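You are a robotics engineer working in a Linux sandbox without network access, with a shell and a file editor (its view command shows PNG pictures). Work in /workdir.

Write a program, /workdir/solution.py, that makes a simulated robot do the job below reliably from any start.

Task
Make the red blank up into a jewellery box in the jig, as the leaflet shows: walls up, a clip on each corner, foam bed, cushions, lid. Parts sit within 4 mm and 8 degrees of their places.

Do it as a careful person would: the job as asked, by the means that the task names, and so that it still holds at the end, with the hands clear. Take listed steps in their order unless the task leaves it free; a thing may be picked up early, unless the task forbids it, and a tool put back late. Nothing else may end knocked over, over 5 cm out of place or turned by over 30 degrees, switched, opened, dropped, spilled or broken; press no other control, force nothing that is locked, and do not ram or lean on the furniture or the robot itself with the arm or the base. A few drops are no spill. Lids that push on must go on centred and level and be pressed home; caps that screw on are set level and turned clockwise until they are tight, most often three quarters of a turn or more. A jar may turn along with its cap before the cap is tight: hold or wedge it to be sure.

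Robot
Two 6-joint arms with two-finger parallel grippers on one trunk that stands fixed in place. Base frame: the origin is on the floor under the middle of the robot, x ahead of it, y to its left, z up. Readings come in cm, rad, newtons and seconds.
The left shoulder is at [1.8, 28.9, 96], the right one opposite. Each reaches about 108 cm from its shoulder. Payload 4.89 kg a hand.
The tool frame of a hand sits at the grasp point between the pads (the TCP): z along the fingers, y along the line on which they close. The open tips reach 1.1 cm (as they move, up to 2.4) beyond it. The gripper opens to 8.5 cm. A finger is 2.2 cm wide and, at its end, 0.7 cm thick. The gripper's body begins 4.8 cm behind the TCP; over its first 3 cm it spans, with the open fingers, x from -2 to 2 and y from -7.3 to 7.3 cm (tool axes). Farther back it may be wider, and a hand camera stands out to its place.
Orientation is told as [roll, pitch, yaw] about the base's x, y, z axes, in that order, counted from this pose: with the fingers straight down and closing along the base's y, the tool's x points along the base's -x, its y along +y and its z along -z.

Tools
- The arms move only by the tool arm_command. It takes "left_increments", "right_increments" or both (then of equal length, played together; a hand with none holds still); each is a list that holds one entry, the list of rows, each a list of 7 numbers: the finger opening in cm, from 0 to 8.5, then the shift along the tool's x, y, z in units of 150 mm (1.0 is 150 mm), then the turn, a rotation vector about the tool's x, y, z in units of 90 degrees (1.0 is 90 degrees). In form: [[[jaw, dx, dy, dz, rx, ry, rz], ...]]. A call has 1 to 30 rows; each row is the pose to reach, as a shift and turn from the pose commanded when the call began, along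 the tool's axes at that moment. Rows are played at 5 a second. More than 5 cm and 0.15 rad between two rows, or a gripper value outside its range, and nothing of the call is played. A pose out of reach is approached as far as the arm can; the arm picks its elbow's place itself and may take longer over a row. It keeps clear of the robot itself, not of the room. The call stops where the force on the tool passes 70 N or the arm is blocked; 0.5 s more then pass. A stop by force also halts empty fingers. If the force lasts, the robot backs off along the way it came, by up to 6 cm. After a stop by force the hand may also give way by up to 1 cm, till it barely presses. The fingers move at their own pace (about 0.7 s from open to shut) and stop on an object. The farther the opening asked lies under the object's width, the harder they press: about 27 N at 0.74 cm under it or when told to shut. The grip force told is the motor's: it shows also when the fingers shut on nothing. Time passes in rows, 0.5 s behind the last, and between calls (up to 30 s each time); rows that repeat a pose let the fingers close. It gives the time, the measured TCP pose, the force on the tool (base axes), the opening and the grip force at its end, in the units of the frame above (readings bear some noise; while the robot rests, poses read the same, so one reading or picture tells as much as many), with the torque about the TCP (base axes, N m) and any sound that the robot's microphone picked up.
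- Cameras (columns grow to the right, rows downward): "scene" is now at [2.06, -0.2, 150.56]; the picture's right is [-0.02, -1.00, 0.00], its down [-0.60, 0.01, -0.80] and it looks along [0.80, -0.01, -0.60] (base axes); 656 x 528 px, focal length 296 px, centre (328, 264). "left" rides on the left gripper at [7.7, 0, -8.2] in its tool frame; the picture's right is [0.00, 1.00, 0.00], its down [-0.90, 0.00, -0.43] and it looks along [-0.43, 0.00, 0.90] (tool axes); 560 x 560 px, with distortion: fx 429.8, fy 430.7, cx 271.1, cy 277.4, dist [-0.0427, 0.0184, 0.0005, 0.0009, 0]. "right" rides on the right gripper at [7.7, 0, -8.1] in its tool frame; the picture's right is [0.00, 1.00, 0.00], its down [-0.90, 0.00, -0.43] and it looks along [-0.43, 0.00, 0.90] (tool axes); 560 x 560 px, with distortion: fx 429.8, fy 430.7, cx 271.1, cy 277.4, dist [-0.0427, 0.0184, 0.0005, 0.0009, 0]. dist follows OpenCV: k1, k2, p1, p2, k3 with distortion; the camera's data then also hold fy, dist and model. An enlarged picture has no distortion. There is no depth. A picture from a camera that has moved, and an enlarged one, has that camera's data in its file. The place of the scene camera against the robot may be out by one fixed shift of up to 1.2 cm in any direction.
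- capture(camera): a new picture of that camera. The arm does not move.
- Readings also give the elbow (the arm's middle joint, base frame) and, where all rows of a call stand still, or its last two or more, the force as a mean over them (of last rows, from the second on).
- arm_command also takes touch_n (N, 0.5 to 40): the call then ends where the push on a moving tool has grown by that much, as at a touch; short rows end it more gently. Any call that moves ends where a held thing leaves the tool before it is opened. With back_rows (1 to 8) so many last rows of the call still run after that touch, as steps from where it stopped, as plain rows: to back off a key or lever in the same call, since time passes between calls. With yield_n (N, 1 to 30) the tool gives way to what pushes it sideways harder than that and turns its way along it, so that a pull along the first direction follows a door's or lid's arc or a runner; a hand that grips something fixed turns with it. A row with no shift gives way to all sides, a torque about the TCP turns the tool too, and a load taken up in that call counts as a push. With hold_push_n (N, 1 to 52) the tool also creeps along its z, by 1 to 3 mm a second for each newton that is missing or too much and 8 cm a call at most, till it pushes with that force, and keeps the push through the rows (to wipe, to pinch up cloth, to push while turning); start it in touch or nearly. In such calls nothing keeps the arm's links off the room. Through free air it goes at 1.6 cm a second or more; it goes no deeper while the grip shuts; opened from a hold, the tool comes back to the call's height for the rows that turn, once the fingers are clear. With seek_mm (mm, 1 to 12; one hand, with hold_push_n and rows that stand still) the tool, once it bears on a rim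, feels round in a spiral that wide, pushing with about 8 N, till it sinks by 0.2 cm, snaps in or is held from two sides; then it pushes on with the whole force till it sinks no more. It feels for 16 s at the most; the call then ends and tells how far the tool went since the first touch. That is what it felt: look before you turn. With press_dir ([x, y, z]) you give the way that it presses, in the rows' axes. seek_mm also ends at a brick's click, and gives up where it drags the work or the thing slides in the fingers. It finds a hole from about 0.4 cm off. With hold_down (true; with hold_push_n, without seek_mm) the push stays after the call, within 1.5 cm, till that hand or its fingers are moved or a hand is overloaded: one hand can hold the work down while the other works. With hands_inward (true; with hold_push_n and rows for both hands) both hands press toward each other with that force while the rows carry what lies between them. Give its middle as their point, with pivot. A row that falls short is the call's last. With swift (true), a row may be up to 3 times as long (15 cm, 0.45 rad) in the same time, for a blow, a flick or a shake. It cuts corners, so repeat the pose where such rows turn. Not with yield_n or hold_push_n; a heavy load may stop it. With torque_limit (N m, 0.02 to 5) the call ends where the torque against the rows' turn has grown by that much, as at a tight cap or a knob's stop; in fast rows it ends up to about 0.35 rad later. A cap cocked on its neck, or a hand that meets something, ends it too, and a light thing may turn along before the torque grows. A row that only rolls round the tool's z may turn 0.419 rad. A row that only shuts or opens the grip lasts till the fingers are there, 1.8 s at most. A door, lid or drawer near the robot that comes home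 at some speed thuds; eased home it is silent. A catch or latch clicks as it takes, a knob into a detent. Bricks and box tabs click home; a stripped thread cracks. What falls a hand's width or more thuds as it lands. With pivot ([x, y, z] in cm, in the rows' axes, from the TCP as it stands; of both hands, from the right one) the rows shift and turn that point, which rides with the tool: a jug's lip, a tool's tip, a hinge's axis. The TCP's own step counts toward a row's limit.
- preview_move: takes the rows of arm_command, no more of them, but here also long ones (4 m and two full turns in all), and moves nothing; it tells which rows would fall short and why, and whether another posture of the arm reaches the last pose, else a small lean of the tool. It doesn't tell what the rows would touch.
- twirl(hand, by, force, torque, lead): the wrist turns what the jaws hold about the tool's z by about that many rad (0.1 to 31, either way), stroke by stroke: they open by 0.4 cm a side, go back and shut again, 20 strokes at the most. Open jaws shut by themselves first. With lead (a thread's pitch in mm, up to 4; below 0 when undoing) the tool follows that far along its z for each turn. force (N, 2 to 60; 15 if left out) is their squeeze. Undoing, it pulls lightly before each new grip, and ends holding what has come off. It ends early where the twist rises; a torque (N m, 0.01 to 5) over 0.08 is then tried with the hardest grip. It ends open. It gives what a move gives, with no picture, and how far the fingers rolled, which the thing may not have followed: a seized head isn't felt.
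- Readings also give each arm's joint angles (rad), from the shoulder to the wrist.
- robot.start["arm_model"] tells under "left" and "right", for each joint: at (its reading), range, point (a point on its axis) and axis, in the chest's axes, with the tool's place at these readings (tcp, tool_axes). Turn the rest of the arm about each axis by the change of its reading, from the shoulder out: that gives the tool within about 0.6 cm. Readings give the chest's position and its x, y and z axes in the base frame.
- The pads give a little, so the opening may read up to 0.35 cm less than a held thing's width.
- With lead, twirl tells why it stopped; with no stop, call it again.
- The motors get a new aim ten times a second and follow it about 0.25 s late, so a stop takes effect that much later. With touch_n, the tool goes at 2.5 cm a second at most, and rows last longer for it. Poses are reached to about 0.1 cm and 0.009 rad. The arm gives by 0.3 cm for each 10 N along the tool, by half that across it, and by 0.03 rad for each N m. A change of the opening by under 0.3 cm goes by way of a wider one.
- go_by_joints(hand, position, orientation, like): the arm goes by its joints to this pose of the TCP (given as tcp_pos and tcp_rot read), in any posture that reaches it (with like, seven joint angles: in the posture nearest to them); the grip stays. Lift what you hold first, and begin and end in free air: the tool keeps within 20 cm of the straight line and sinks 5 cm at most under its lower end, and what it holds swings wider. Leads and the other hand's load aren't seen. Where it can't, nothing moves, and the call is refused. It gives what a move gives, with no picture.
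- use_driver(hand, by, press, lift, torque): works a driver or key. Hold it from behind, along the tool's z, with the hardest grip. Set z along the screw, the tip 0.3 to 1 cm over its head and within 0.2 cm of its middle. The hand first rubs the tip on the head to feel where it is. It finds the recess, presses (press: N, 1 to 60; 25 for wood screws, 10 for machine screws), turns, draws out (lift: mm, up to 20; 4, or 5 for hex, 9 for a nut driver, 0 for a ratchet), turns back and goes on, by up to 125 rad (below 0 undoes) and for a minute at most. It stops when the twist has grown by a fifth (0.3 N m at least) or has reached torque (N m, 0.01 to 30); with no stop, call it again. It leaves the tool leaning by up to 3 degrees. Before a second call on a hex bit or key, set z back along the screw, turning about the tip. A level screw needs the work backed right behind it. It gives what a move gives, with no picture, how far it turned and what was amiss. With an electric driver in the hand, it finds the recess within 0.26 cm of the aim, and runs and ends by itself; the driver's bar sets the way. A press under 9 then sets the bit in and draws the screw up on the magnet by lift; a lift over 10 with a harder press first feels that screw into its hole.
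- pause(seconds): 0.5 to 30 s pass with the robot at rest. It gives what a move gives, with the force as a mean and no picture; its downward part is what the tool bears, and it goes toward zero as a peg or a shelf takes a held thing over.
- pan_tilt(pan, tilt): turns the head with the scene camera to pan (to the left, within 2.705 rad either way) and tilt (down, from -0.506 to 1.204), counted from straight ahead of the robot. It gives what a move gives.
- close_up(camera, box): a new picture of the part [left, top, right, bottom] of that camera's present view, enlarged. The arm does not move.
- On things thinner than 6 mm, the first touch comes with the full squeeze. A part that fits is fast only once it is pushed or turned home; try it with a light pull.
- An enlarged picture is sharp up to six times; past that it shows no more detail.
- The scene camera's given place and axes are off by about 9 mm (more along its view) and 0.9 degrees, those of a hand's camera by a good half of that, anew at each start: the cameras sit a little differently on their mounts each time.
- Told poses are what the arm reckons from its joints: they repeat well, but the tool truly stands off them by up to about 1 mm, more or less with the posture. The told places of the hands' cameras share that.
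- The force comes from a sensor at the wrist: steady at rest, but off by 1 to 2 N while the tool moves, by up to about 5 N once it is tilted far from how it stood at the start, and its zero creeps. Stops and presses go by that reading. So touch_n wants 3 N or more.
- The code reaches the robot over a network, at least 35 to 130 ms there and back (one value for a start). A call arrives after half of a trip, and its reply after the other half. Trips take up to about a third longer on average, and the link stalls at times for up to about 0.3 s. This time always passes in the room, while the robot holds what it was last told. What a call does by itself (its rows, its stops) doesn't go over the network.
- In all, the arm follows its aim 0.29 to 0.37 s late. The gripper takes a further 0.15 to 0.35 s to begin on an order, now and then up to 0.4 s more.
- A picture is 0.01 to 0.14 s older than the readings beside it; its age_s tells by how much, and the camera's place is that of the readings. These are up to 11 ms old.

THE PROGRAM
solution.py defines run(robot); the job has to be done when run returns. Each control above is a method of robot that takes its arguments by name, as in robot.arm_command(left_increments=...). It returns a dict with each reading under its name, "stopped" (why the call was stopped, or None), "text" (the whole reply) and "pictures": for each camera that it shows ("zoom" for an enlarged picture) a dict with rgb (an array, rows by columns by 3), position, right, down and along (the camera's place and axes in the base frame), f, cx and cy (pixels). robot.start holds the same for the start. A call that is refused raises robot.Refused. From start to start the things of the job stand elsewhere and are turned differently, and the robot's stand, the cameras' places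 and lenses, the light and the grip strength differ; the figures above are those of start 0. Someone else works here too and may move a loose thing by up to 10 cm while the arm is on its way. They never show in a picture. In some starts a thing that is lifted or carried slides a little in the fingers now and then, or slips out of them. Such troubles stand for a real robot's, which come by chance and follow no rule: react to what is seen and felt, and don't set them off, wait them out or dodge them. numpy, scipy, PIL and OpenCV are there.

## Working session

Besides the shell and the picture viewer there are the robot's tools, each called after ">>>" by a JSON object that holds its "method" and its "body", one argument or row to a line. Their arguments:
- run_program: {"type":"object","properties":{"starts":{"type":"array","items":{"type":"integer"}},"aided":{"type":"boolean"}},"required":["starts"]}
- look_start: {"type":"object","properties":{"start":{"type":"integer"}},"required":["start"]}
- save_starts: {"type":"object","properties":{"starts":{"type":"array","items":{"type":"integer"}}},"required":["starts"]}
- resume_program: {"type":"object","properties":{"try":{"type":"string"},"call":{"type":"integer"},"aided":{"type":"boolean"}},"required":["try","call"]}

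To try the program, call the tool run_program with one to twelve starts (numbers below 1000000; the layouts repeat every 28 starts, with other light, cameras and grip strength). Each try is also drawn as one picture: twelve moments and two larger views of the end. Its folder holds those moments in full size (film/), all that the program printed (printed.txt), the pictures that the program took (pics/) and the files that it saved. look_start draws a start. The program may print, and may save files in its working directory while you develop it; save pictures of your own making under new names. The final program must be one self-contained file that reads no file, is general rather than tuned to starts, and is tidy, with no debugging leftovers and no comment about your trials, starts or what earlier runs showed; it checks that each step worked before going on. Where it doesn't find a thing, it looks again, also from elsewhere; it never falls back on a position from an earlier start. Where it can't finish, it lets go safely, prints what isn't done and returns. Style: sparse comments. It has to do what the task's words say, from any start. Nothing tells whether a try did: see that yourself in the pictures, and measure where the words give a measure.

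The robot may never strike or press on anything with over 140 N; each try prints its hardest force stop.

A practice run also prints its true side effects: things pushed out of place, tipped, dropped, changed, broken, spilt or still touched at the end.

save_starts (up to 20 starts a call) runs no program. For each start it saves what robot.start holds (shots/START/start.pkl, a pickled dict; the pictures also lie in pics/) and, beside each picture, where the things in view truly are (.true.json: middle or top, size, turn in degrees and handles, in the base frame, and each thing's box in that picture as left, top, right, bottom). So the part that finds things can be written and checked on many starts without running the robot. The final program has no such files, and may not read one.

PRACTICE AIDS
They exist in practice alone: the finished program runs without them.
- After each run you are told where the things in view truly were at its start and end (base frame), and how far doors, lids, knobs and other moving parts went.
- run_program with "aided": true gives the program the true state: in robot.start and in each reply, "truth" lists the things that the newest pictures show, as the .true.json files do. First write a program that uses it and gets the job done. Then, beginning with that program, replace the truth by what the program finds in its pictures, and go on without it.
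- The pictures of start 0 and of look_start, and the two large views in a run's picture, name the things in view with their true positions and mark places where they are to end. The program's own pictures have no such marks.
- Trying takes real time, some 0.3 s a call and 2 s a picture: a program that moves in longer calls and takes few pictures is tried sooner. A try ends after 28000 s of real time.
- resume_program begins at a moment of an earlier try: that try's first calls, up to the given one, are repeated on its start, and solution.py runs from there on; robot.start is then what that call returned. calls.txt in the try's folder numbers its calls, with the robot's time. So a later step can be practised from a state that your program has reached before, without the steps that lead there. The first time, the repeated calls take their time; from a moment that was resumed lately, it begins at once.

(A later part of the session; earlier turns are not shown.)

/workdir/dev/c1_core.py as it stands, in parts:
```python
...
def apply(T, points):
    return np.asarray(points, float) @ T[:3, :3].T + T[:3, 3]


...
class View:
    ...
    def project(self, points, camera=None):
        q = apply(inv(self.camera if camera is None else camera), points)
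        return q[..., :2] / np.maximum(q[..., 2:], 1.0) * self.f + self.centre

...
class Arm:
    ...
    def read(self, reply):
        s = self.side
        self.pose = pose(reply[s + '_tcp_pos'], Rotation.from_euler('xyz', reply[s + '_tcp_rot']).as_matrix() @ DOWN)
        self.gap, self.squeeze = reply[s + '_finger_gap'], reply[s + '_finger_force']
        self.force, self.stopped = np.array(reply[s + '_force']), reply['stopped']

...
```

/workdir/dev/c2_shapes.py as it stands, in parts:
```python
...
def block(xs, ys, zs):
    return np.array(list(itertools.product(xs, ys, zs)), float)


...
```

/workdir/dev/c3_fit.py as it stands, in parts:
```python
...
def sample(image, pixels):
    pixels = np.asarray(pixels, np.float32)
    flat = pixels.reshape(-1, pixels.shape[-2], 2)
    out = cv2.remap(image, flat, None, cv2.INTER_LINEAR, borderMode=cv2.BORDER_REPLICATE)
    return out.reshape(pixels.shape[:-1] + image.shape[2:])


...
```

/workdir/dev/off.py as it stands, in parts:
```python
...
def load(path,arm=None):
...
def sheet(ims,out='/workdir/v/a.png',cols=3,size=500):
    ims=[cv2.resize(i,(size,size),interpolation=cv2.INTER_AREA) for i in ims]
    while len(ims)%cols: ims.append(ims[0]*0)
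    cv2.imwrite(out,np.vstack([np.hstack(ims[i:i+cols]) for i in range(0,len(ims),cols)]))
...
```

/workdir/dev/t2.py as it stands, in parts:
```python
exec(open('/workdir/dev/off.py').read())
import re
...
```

```bash
cd /workdir; cat > dev/t3.py <<'E'
exec(open('/workdir/dev/off.py').read())
ims=[]
for f in sorted(glob.glob('/workdir/runs/010_*/*_clip.pkl')):
    d=load(f); t=d['thing']
    if t['tilt']==0 and t['centre'][2]>75: continue
    for v in d['views']:
        im=v.rgb[...,::-1].copy(); cv2.putText(im,f"{f.split('/')[3][9:]} {f[-12:-9]} t{t['tilt']} z{t['centre'][2]}",(5,40),0,1.3,(0,255,0),2); ims.append(im)
sheet(ims,cols=9,size=210)
ims=[]
for f in sorted(glob.glob('/workdir/runs/010_*/*_cushion.pkl')):
    d=load(f); t=d['thing']
    if t['tilt']==0 and t['centre'][2]==75.7: continue
    for v in d['views']:
        im=v.rgb[...,::-1].copy(); cv2.putText(im,f"{f.split('/')[3][9:]} t{t['tilt']} z{t['centre'][2]}",(5,40),0,1.3,(0,255,0),2); ims.append(im)
sheet(ims,'/workdir/v/b.png',cols=9,size=210)
E
python3 dev/t3.py
```

```text
(no output)
```

View /workdir/v/a.png

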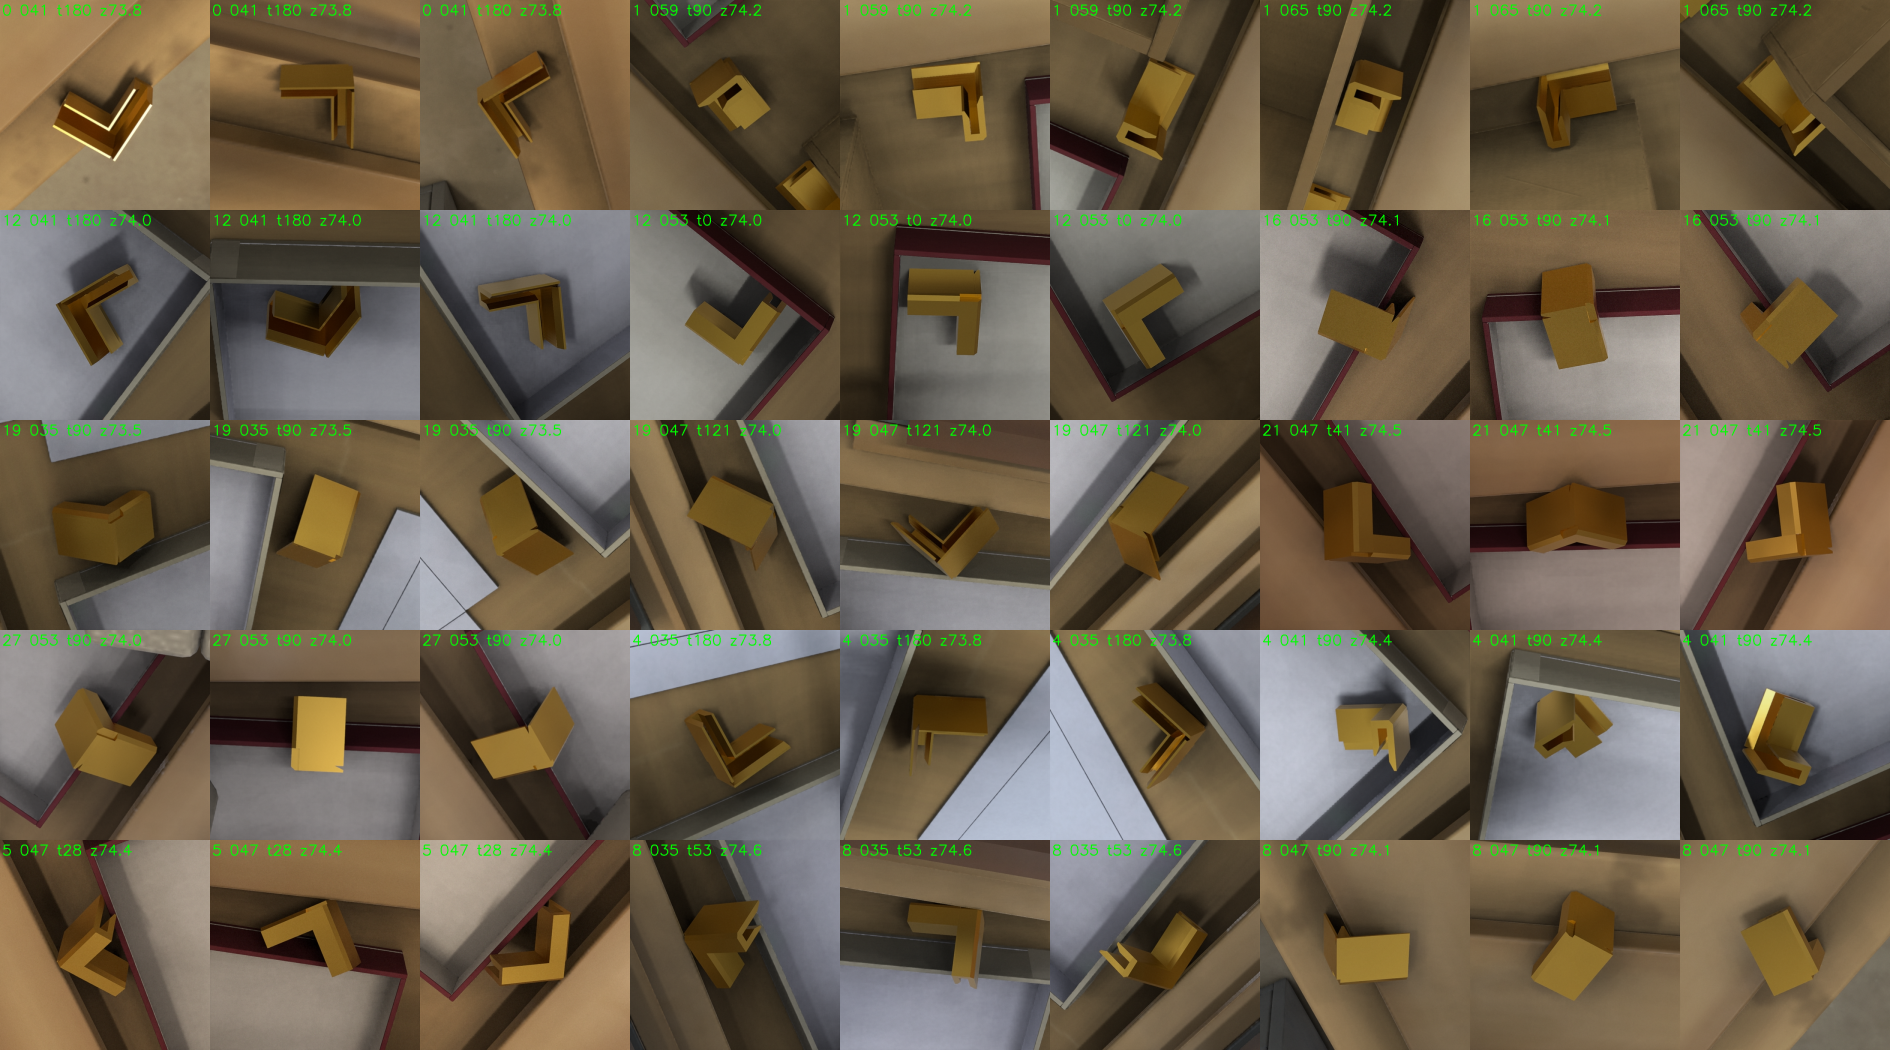

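View /workdir/v/b.png

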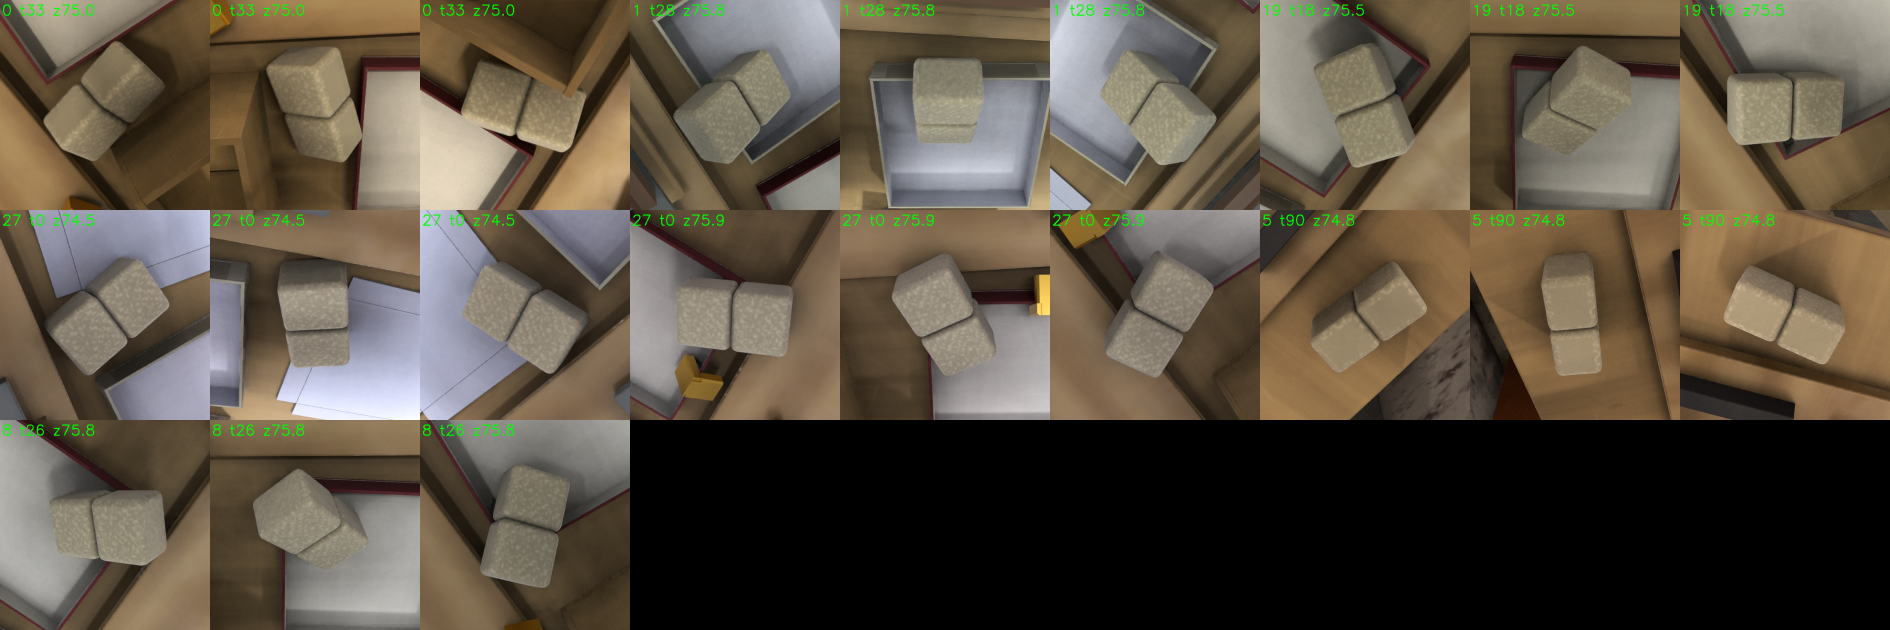

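```bash
cd /workdir; cat > dev/t4.py <<'E'
exec(open('/workdir/dev/off.py').read())
ims=[]
for s in [0,1,5,12,21,27]:
    c=load(glob.glob(f'/workdir/runs/010_start{s}/*_cal.pkl')[0]); T=c['jig']
    g=np.mean([np.median(sample(v.rgb,v.project(apply(T,block(np.linspace(-3,3,7),np.linspace(-4,4,9),[0])))[None])[0],axis=0) for v in c['views']],axis=0)
    print(s,g,g/g[1])
    d=load(glob.glob(f'/workdir/runs/010_start{s}/*_survey.pkl')[0]); v=d['views'][3]
    im=cv2.GaussianBlur(v.rgb.astype(np.float32),(0,0),1)/(g/g[1]).astype(np.float32)+3
    ims.append(v.rgb[...,::-1].copy())
    ims.append(cv2.applyColorMap(np.clip(im[...,2]/im[...,0]*200,0,255).astype(np.uint8),cv2.COLORMAP_TURBO))
    ims.append(cv2.applyColorMap(np.clip((im[...,1]/im[...,0]-0.55)*500,0,255).astype(np.uint8),cv2.COLORMAP_TURBO))
sheet(ims,cols=6,size=310)
E
python3 dev/t4.py
```

```text
0 [114.  110.4  98.4] [1.033 1.    0.891]
1 [100.4 104.8 102.4] [0.958 1.    0.977]
5 [101.   95.8  86.6] [1.054 1.    0.904]
12 [83.6 86.2 83.8] [0.97  1.    0.972]
21 [92.8 86.6 84. ] [1.072 1.    0.97 ]
27 [ 96.4  97.8 101.4] [0.986 1.    1.037]
```

View /workdir/v/a.png

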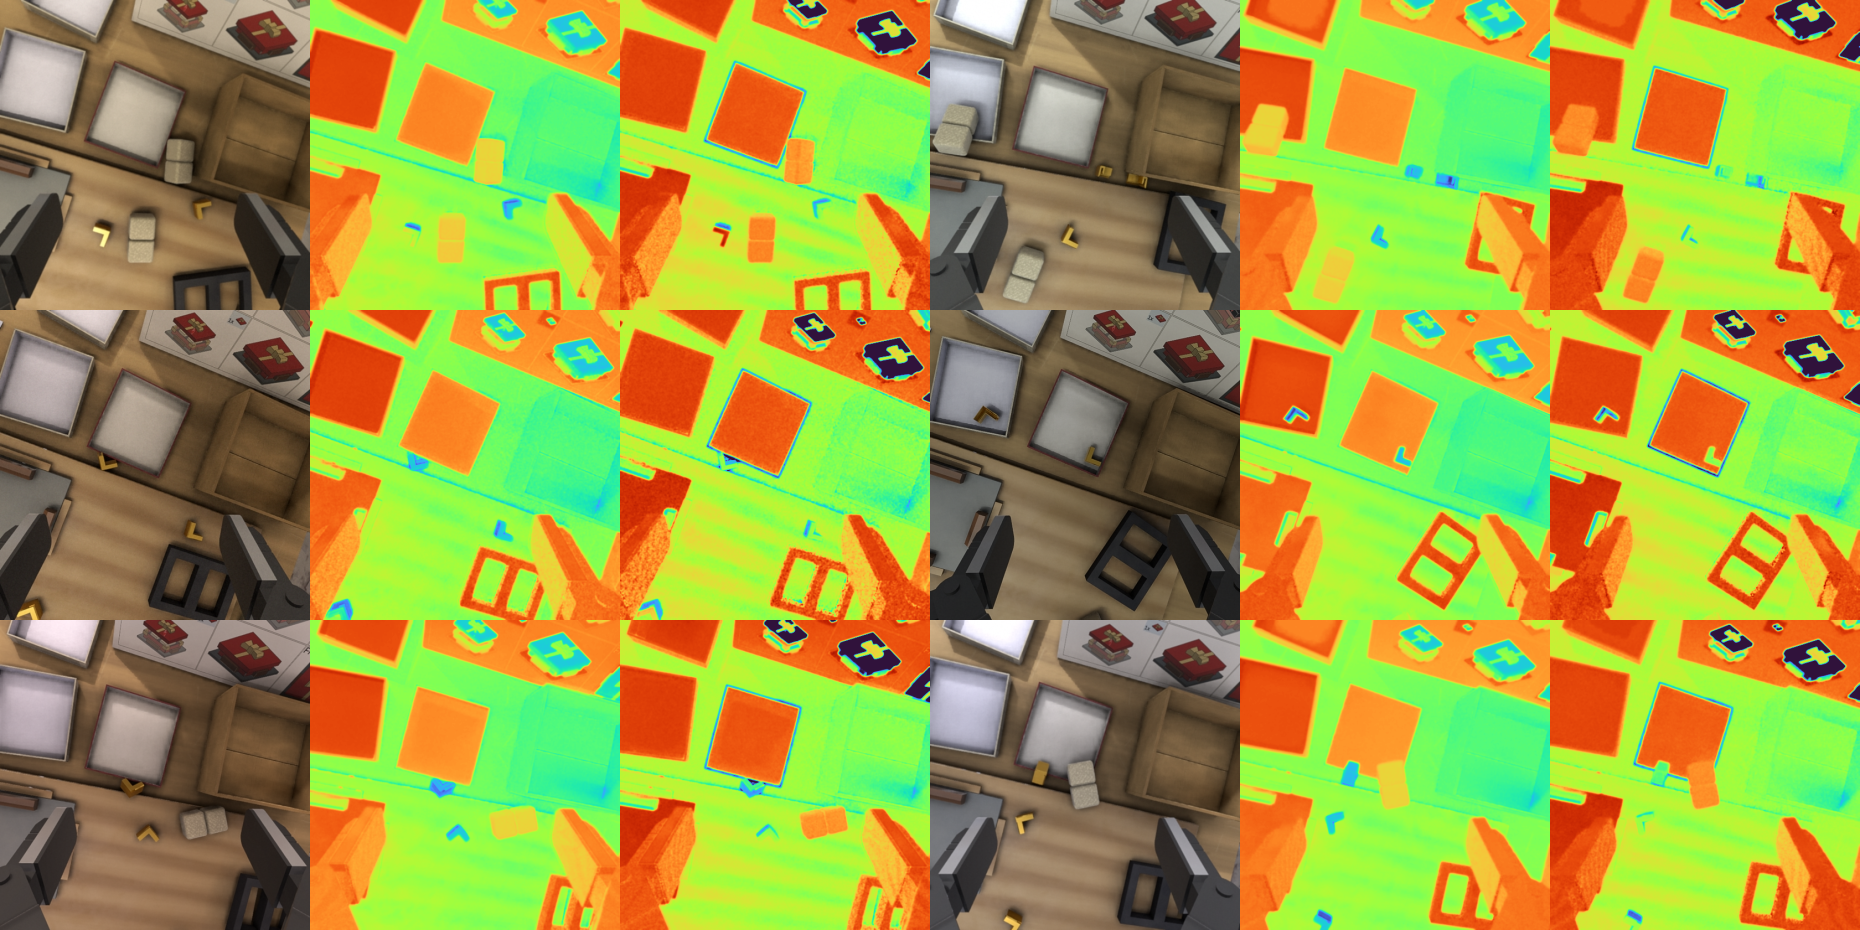

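```bash
cd /workdir; ls; ls dev; wc dev/*.py; cat dev/c1_core.py
```

```text
dev
pics
runs
shots
solution.py
start0
tab.py
v
c1_core.py
c2_shapes.py
c3_fit.py
dbg.py
e_blank.py
e_survey.py
explib.py
mont.py
off.py
t1.py
t2.py
t3.py
t4.py
  230  1134  8682 dev/c1_core.py
  113   683  5171 dev/c2_shapes.py
  115   816  5991 dev/c3_fit.py
   36   235  1905 dev/dbg.py
   47   364  2740 dev/e_blank.py
   42   298  2315 dev/e_survey.py
   35    90  1808 dev/explib.py
   15    36   707 dev/mont.py
   51   144  2371 dev/off.py
   14    86   860 dev/t1.py
   16    46  1039 dev/t2.py
   15    46   776 dev/t3.py
   12    21   798 dev/t4.py
  741  3999 35163 total
import itertools
from math import acos, asin, atan2, cos, hypot, pi, radians, sin, sqrt

import cv2
import numpy as np
from scipy.spatial import ConvexHull, cKDTree
from scipy.spatial.transform import Rotation

# Lengths are in cm, angles in rad; a pose is a 4 x 4 matrix in the base frame.
EX, EY, EZ = np.eye(3)
DOWN = np.diag([-1.0, 1.0, -1.0])


class Trouble(Exception):
    pass


def unit(v):
    v = np.asarray(v, float)
    return v / np.maximum(np.linalg.norm(v, axis=-1, keepdims=True), 1e-12)


def turn(vector):
    return cv2.Rodrigues(np.array(vector, float))[0]


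def turn_of(R):
    return Rotation.from_matrix(R[:3, :3]).as_rotvec()


def pose(p=(0, 0, 0), R=None):
    T = np.eye(4)
    T[:3, 3] = p
    if R is not None:
        T[:3, :3] = R
    return T


def level(p, yaw=0.0):
    return pose(p, turn(EZ * yaw))


def inv(T):
    return pose(-T[:3, :3].T @ T[:3, 3], T[:3, :3].T)


def apply(T, points):
    return np.asarray(points, float) @ T[:3, :3].T + T[:3, 3]


def shifted(T, by):
    return pose(T[:3, 3] + by, T[:3, :3])


def raised(T, by):
    return shifted(T, EZ * by)


def yaw_of(T):
    return atan2(T[1, 0] - T[0, 1], T[0, 0] + T[1, 1])


def tilt_of(T):
    return acos(np.clip(T[2, 2], -1, 1))


def apart(A, B):
    """Distance and angle between two poses."""
    c = (np.sum(A[:3, :3] * B[:3, :3]) - 1) / 2
    return np.linalg.norm(A[:3, 3] - B[:3, 3]), acos(np.clip(c, -1, 1))


def between(A, B, k):
    w = turn_of(A[:3, :3].T @ B[:3, :3])
    return pose(A[:3, 3] + k * (B[:3, 3] - A[:3, 3]), A[:3, :3] @ turn(k * w))


def wrap(a):
    return (a + pi) % (2 * pi) - pi


# ---------------------------------------------------------------- arms and cameras

class View:
    """An undistorted picture and the pose of the hand that took it."""

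    def __init__(self, picture, hand, arm):
        self.rgb = np.ascontiguousarray(picture['rgb'])
        self.f, self.centre = picture['f'], np.array([picture['cx'], picture['cy']])
        self.hand, self.arm, self.gap = hand, arm, arm.gap
        self.size = np.array(self.rgb.shape[1::-1])
        self.cache = {}

    @property
    def camera(self):
        return self.hand @ self.arm.mount

    def project(self, points, camera=None):
        q = apply(inv(self.camera if camera is None else camera), points)
        return q[..., :2] / np.maximum(q[..., 2:], 1.0) * self.f + self.centre

    def rays(self, pixels):
        q = (np.asarray(pixels, float) - self.centre) / self.f
        return unit(np.concatenate([q, np.ones_like(q[..., :1])], -1) @ self.camera[:3, :3].T)

    def on_plane(self, pixels, z):
        origin, d = self.camera[:3, 3], self.rays(pixels)
        return origin + d * (z - origin[2]) / d[..., 2:]


class Arm:
    def __init__(self, robot, side):
        self.robot, self.side = robot, side
        self.read(robot.start)
        self.aim, self.jaw = self.pose, min(self.gap, 8.5)
        pic = robot.start['pictures'][side]
        axes = Rotation.from_matrix(np.column_stack([pic['right'], pic['down'], pic['along']])).as_matrix()
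        self.mount = self.told_mount = inv(self.pose) @ pose(pic['position'], axes)
        self.lens, self.frame = (pic['f'], pic['cx'], pic['cy']), pic['rgb'].shape[1::-1]
        model = robot.start['arm_model'][side]
        joint, axis = np.array(model['point']), np.array(model['axis'])
        self.base = joint[0] + robot.start['chest position']
        across = np.eye(3) - np.outer(axis[1], axis[1])
        self.upper = np.linalg.norm(across @ (joint[3] - joint[1]))
        self.fore = np.linalg.norm(across @ (joint[4] - joint[3]))
        self.offset = (joint[5] - joint[0]) @ axis[1]
        self.knuckle = abs((joint[6] - joint[5]) @ axis[5])
        self.length = abs((np.array(model['tcp']) - joint[5]) @ axis[6])

    def read(self, reply):
        s = self.side
        self.pose = pose(reply[s + '_tcp_pos'], Rotation.from_euler('xyz', reply[s + '_tcp_rot']).as_matrix() @ DOWN)
        self.gap, self.squeeze = reply[s + '_finger_gap'], reply[s + '_finger_force']
        self.force, self.stopped = np.array(reply[s + '_force']), reply['stopped']

    def posture(self, T):
        """Spare reach, wrist spin and wrist place for a tool pose; None if the arm cannot take it."""
        z = T[:3, 2]
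        w = T[:3, 3] - self.length * z - self.base
        r = hypot(w[0], w[1])
        if r < 25:
            return None
        heading = atan2(w[1], w[0]) - asin(self.offset / r)
        ahead, side = np.array([cos(heading), sin(heading), 0]), np.array([-sin(heading), cos(heading), 0])
        za, zs = z @ ahead, z @ side
        if abs(zs) > 0.9:
            return None
        link = (za * EZ - z[2] * ahead) / hypot(za, z[2])
        p = w - self.knuckle * link
        spare = self.upper + self.fore - hypot(p @ ahead, p[2])
        spin = atan2(link @ T[:3, 1], -link @ T[:3, 0])
        if not 0.8 < spare < 50 or abs(spin) > 2.95:
            return None
        return spare, spin, p + self.base

    def leaning(self, point, lean, spin=0.0):
        """Tool pose at a point, leaning away from the shoulder and spun about its own axis."""
        d = np.asarray(point) - self.base
        heading = atan2(d[1], d[0]) - asin(self.offset / hypot(d[0], d[1]))
        return pose(point, turn(EZ * heading) @ turn(-EY * lean) @ DOWN @ turn(EZ * spin))

    def play(self, poses, hold=0, **options):
        """Runs through closely spaced poses; tells whether the last one was reached without a stop."""
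        poses = list(poses) + [poses[-1]] * hold
        for first in range(0, len(poses), 30):
            part, back = poses[first:first + 30], inv(self.aim)
            rows = [[float(v) for v in (self.jaw, *(D[:3, 3] / 15), *(turn_of(D) / (pi / 2)))]
                    for D in (back @ T for T in part)]
            self.read(self.robot.arm_command(**{self.side + '_increments': [rows]}, **options))
            self.aim = part[-1]
            off = apart(self.aim, self.pose)
            if self.stopped or off[0] > 0.6 or off[1] > 0.06:
                self.aim = self.pose
                return False
        return True

    def move(self, *targets, step=4.0, swing=0.14, jaw=None, hold=0, **options):
        if jaw is not None:
            self.jaw = float(np.clip(jaw, 0, 8.5))
        poses, last = [], self.aim
        for T in targets:
            distance, angle = apart(last, T)
            n = int(max(distance / step, angle / swing)) + 1
            poses += [between(last, T, (k + 1) / n) for k in range(n)]
            last = T
        return self.play(poses, hold, **options)

    def spins(self, A, B):
        """Poses from A to B that lean the short way and spin the way the wrist allows."""
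        axis = np.cross(A[:3, 2], B[:3, 2])
        lean = unit(axis) * atan2(np.linalg.norm(axis), A[:3, 2] @ B[:3, 2])
        rest = turn_of((turn(lean) @ A[:3, :3]).T @ B[:3, :3])[2]
        a, b = self.posture(A), self.posture(B)
        if a and b:
            rest += 2 * pi * round((b[1] - a[1] - rest) / (2 * pi))
        n = int(max(apart(A, B)[0] / 4.5, hypot(np.linalg.norm(lean), rest) / 0.13)) + 1
        return [pose(A[:3, 3] + k * (B[:3, 3] - A[:3, 3]), turn(k * lean) @ A[:3, :3] @ turn(EZ * k * rest))
                for k in np.arange(1, n + 1) / n]

    def go(self, *targets, jaw=None, hold=0):
        if jaw is not None:
            self.jaw = float(np.clip(jaw, 0, 8.5))
        poses = [self.aim]
        for T in targets:
            poses += self.spins(poses[-1], T)
        return self.play(poses[1:], hold)

    def grip(self, jaw):
        self.move(self.aim, jaw=jaw, hold=4)

    def rest(self, seconds=0.5):
        self.read(self.robot.pause(seconds=seconds))

    def look(self, point=None, width=None):
        """A picture: the whole view, or an enlarged one of about that width round a point."""
        w, h = self.frame
        box = [0, 0, w, h]
        if point is not None:
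            f, cx, cy = self.lens
            q = apply(inv(self.pose @ self.mount), point)
            half = np.clip(f * width / q[2] / 2, w / 12, min(w, h) / 2)
            u = np.clip(cx + f * q[0] / q[2], half, w - half)
            v = np.clip(cy + f * q[1] / q[2], half, h - half)
            box = [int(round(c)) for c in (u - half, v - half, u + half, v + half)]
        return View(self.robot.close_up(camera=self.side, box=box)['pictures']['zoom'], self.pose, self)

    def sighting(self, point, distance, lean, spin=0.0):
        """Tool pose that has a point in the middle of the camera's view."""
        T = self.leaning(point, lean, spin)
        return shifted(T, -T[:3, :3] @ (self.mount[:3, 3] + distance * self.mount[:3, 2]))
```

```bash
cd /workdir; cat dev/c2_shapes.py dev/c3_fit.py
```

```text
# ---------------------------------------------------------------- shapes

def block(xs, ys, zs):
    return np.array(list(itertools.product(xs, ys, zs)), float)


def prism(profile, x0, x1):
    """A (y, z) profile drawn along x."""
    return np.array([(x, y, z) for x in (x0, x1) for y, z in profile], float)


def swapped(points):
    return points[:, [1, 0, 2]]


class Shape:
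    """A union of convex pieces, each given by its corners."""

    def __init__(self, pieces, spacing=None, unseen=(), play=0.04):
        self.play = play
        self.pieces = [np.asarray(p, float) for p in pieces]
        self.hulls = [ConvexHull(p) for p in self.pieces]
        self.planes = [np.unique(h.equations.round(5), axis=0) for h in self.hulls]
        if spacing:
            self.points, self.along = self.creases(spacing, unseen)

    def depth(self, points):
        """Negative inside; outside, a lower bound of the distance."""
        return np.min([(points @ e[:, :3].T + e[:, 3]).max(-1) for e in self.planes], axis=0)

    def creases(self, spacing, unseen):
        points, along = [], []
        for k, (corners, hull) in enumerate(zip(self.pieces, self.hulls)):
            for i, face in enumerate(hull.simplices if k not in unseen else []):
                for c, j in enumerate(hull.neighbors[i]):
                    if j > i and hull.equations[i, :3] @ hull.equations[j, :3] < 0.97:
                        a, b = corners[np.delete(face, c)]
                        n = max(int(np.linalg.norm(b - a) / spacing), 1)
                        points += [a + (b - a) * (m + 0.5) / n for m in range(n)]
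                        along += [unit(b - a)] * n
        points, along = np.array(points), np.array(along)
        u = unit(np.cross(along, [0.31, 0.57, 0.76]))
        angles = np.arange(32)[:, None, None] * pi / 16
        ring = points + 0.01 * (np.cos(angles) * u + np.sin(angles) * np.cross(along, u))
        inside = (self.depth(ring) < 0).sum(0)
        keep = (abs(inside - 16) > 1) & (inside < 31)
        for i, j in cKDTree(points).query_pairs(spacing / 3):
            keep[j] &= not (keep[i] and abs(along[i] @ along[j]) > 0.99 and
                            np.linalg.norm(np.cross(points[j] - points[i], along[i])) < 0.01)
        return points[keep], along[keep]

    def hides(self, eye, points, grow=-0.004):
        """Which points lie behind the shape as seen from the eye."""
        hidden, d = np.zeros(len(points), bool), points - eye
        for e in self.planes:
            start, rate = e[:, :3] @ eye + e[:, 3] - grow, d @ e[:, :3].T
            t = -start / np.where(abs(rate) < 1e-9, 1e-9, rate)
            enter, leave = np.where(rate < -1e-9, t, 0).max(1), np.where(rate < -1e-9, 1, t).min(1)
            hidden |= np.maximum(enter, 0) < np.minimum(leave, 1)
        return hidden

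    def outline(self, eye):
        seen = ~self.hides(eye, self.points)
        return self.points[seen], self.along[seen]

    def skin(self, spacing):
        """Points all over the surface."""
        points = []
        for corners, hull in zip(self.pieces, self.hulls):
            for a, b, c in corners[hull.simplices]:
                n = int(max(np.linalg.norm([a - b, b - c, c - a], axis=1)) / spacing) + 1
                i, j = np.triu_indices(n + 1)
                points.append(a + np.outer(i / n, b - a) + np.outer((n - j) / n, c - a))
        points = np.vstack(points)
        return points[np.unique((points / spacing * 1.5).round(), axis=0, return_index=True)[1]]


def tip_reach(gap):
    """How far the finger tips stand beyond the TCP."""
    return sqrt(5.75 ** 2 - (gap / 2 - 0.57) ** 2) - 3.3


def finger_pieces(gap):
    y, z = gap / 2, tip_reach(gap)
    pad = block((-1.1, 1.1), (y, y + 0.7), (z - 3.8, z))
    back = np.vstack([block((-1.1, 1.1), (y + 0.3, y + 0.9), (z - 1.2,)),
                      block((-1.35, 1.35), (y + 0.1, y + 1.7), (z - 3.8,)),
                      block((-1.35, 1.35), (y + 0.1, y + 3.1), (z - 4.7, z - 5.7))])
    links = np.vstack([block((-1.95, 1.95), (y + 0.2, y + 1.4), (z - 4.0,)),
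                       block((-1.95, 1.95), (y + 3.1,), (z - 4.8,)),
                       block((-1.95, 1.95), (0.7, 6.3 + gap / 14), (-6.2 - gap / 5, -9.5))])
    return [p * (1, side, 1) for p in (pad, back, links) for side in (1, -1)]


def fingers(gap, known={}):
    gap = round(max(gap, 0.0), 1)
    if gap not in known:
        known[gap] = Shape(finger_pieces(gap))
    return known[gap]


def jig_shape(inner=(5.15, 6.65), width=1.4, lengths=(3.5, 2.2), high=1.92, slope=(0.58, 0.68), plate=(6.8, 8.3)):
    pieces = [block((-plate[0], plate[0]), (-plate[1], plate[1]), (-0.6, 0))]
    for k in (0, 1):
        a = inner[k]
        rail = prism([(a, 0), (a + width, 0), (a + width, high), (a + slope[0], high), (a, high - slope[1])],
                     -lengths[k], lengths[k])
        pieces += [(rail if k else swapped(rail)) * (s, s, 1) for s in (1, -1)]
    pieces += [block((-7.8, 7.8), (-4.9, 4.9), (-0.6, -0.05)), block((-4.0, 4.0), (-9.3, 9.3), (-0.6, -0.05)),
               block((-12, 12), (-12, 12), (-2, -0.6))]
    return Shape(pieces, 0.35, unseen=(5, 6, 7))


# ---------------------------------------------------------------- fitting shapes to pictures

def tones(view, blur):
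    """The picture smoothed, on a scale where contrast does not depend on the light."""
    if blur not in view.cache:
        view.cache[blur] = np.log(cv2.GaussianBlur(view.rgb.astype(np.float32), (0, 0), blur) + 14)
    return view.cache[blur]


def sample(image, pixels):
    pixels = np.asarray(pixels, np.float32)
    flat = pixels.reshape(-1, pixels.shape[-2], 2)
    out = cv2.remap(image, flat, None, cv2.INTER_LINEAR, borderMode=cv2.BORDER_REPLICATE)
    return out.reshape(pixels.shape[:-1] + image.shape[2:])


def seen_edges(view, shape, T, screens=()):
    """Edge points of a posed shape that the view shows: shape's frame, pixels, and pixel normals."""
    eye = view.camera[:3, 3]
    points, along = shape.outline(apply(inv(T), eye))
    world = apply(T, points)
    uv = view.project(world)
    keep = np.all((uv > 3) & (uv < view.size - 4), axis=1)
    for screen, S, grow in [(fingers(view.gap), view.hand, 0.08), *screens]:
        keep &= ~screen.hides(apply(inv(S), eye), apply(inv(S), world), grow)
    t = view.project(world + 0.05 * along @ T[:3, :3].T) - uv
    keep &= np.linalg.norm(t, axis=1) > 0.012 * view.f / np.linalg.norm(T[:3, 3] - eye)
    t = unit(t[keep])
    return points[keep], uv[keep], np.column_stack([-t[:, 1], t[:, 0]])


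def contrast(view, uv, normals, reach, blur):
    """Strength of the picture's edges along each normal, from -reach to reach pixels."""
    steps = np.arange(-reach - 1, reach + 2)[None, :, None]
    line, side = uv[:, None] + steps * normals[:, None], normals[:, None, ::-1] * (1, -1) * 1.5 * blur
    profile = sum(sample(tones(view, blur), line + k * side) for k in (-1, 0, 1)) / 3
    return np.linalg.norm(profile[:, 2:] - profile[:, :-2], axis=2) * max(blur, 1)


def nearest_edges(view, uv, normals, reach):
    blur = 1.0 if reach < 8 else 2.0
    g = contrast(view, uv, normals, reach + 1, blur)
    mid, steps = g[:, 1:-1], np.arange(-reach, reach + 1)
    peaks = (mid >= g[:, :-2]) & (mid > g[:, 2:])
    worth = peaks * np.minimum(mid, 0.25) * np.exp(-(steps / (0.8 * reach)) ** 2)
    i, k = np.arange(len(uv)), worth.argmax(1)
    a, b, c = g[i, k], g[i, k + 1], g[i, k + 2]
    offset = steps[k] + np.clip(0.5 * (a - c) / np.minimum(a - 2 * b + c, -1e-6), -0.5, 0.5)
    return offset, np.clip(b / 0.08 - 0.4, 0, 1) * peaks[i, k]


def best_shift(view, uv, normals, reach):
    """The shift in the picture that lays an outline best on the picture's edges."""
    image = tones(view, 2.0)
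    gx, gy = (cv2.Sobel(image, cv2.CV_32F, k, 1 - k) / 2 for k in (1, 0))
    products = np.dstack([(gx * gx).sum(2), 2 * (gx * gy).sum(2), (gy * gy).sum(2)])
    steps = np.arange(-reach, reach + 1, 2)
    shifts = np.array(list(itertools.product(steps, steps)))
    weights = np.column_stack([normals[:, 0] ** 2, normals.prod(1), normals[:, 1] ** 2])
    strength = np.sqrt(np.maximum((sample(products, shifts[:, None] + uv) * weights).sum(2), 0))
    return shifts[np.minimum(strength, 0.35).mean(1).argmax()]


def fit(views, shape, T, reaches, slack=(1, 1, 1, 0.3, 0.3, 0.3), axes=np.eye(3), screens=(), hunt=0.0, mount=False):
    """Refines a pose on the edges in the views; gives it with the share of edges that agree.

    reaches: search distances in cm, round by round. slack: how far the pose may be out along and about axes.
    hunt: the first round looks that far for the outline as a whole. mount: also corrects the camera's mount.
    """
    first, arm = T, views[0].arm
    stiffness = 1 / np.array([*slack, *([0.8] * 3 + [0.02] * 3 if mount else [])]) ** 2
    frame = np.kron(np.eye(2), axes)
    agree = 0.0
    for round_, reach in enumerate(reaches):
        matches = []
        for view in views:
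            points, uv, normals = seen_edges(view, shape, T, screens)
            if len(points) < 8:
                continue
            scale = view.f / np.linalg.norm(T[:3, 3] - view.camera[:3, 3])
            if hunt and not round_:
                uv = uv + best_shift(view, uv, normals, int(hunt * scale))
            pixels = max(int(reach * scale), 3)
            offset, weight = nearest_edges(view, uv, normals, pixels)
            matches.append((view, points, normals, (uv * normals).sum(1) + offset, weight, scale, pixels))
        if not matches:
            return first, 0.0
        for attempt in range(4):
            drift = list(frame.T @ np.r_[T[:3, 3] - first[:3, 3], turn_of(T[:3, :3] @ first[:3, :3].T)])
            if mount:
                change = inv(arm.told_mount) @ arm.mount
                drift += [*change[:3, 3], *turn_of(change)]
            H, g, good = np.diag(stiffness), -stiffness * drift, []
            for view, points, normals, found, weight, scale, pixels in matches:
                camera, world = view.camera, apply(T, points)
                q = apply(inv(camera), world)
                miss = found - (view.project(world) * normals).sum(1)
                slope = np.column_stack([normals, -(normals * q[:, :2]).sum(1) / q[:, 2]]) * view.f / q[:, 2:]
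                push = slope @ camera[:3, :3].T
                J = np.hstack([push, np.cross(world - T[:3, 3], push)]) @ frame
                if mount:
                    J = np.hstack([J, -slope, -np.cross(q, slope)])
                width = 1e3 if hunt and not round_ and not attempt else pixels / 3
                w = weight / (1 + (miss / width) ** 2) ** 2 * 30 / len(points) / (0.03 * scale) ** 2
                H, g = H + J.T @ (J * w[:, None]), g + J.T @ (w * miss)
                good.append(weight * (abs(miss) < max(1.5, shape.play * scale)))
            step = np.linalg.solve(H, g)
            move = frame @ step[:6]
            T = pose(T[:3, 3] + move[:3], turn(move[3:]) @ T[:3, :3])
            if mount:
                arm.mount = arm.mount @ pose(step[6:9], turn(step[9:]))
            agree = np.concatenate(good).mean()
    return T, agree
```

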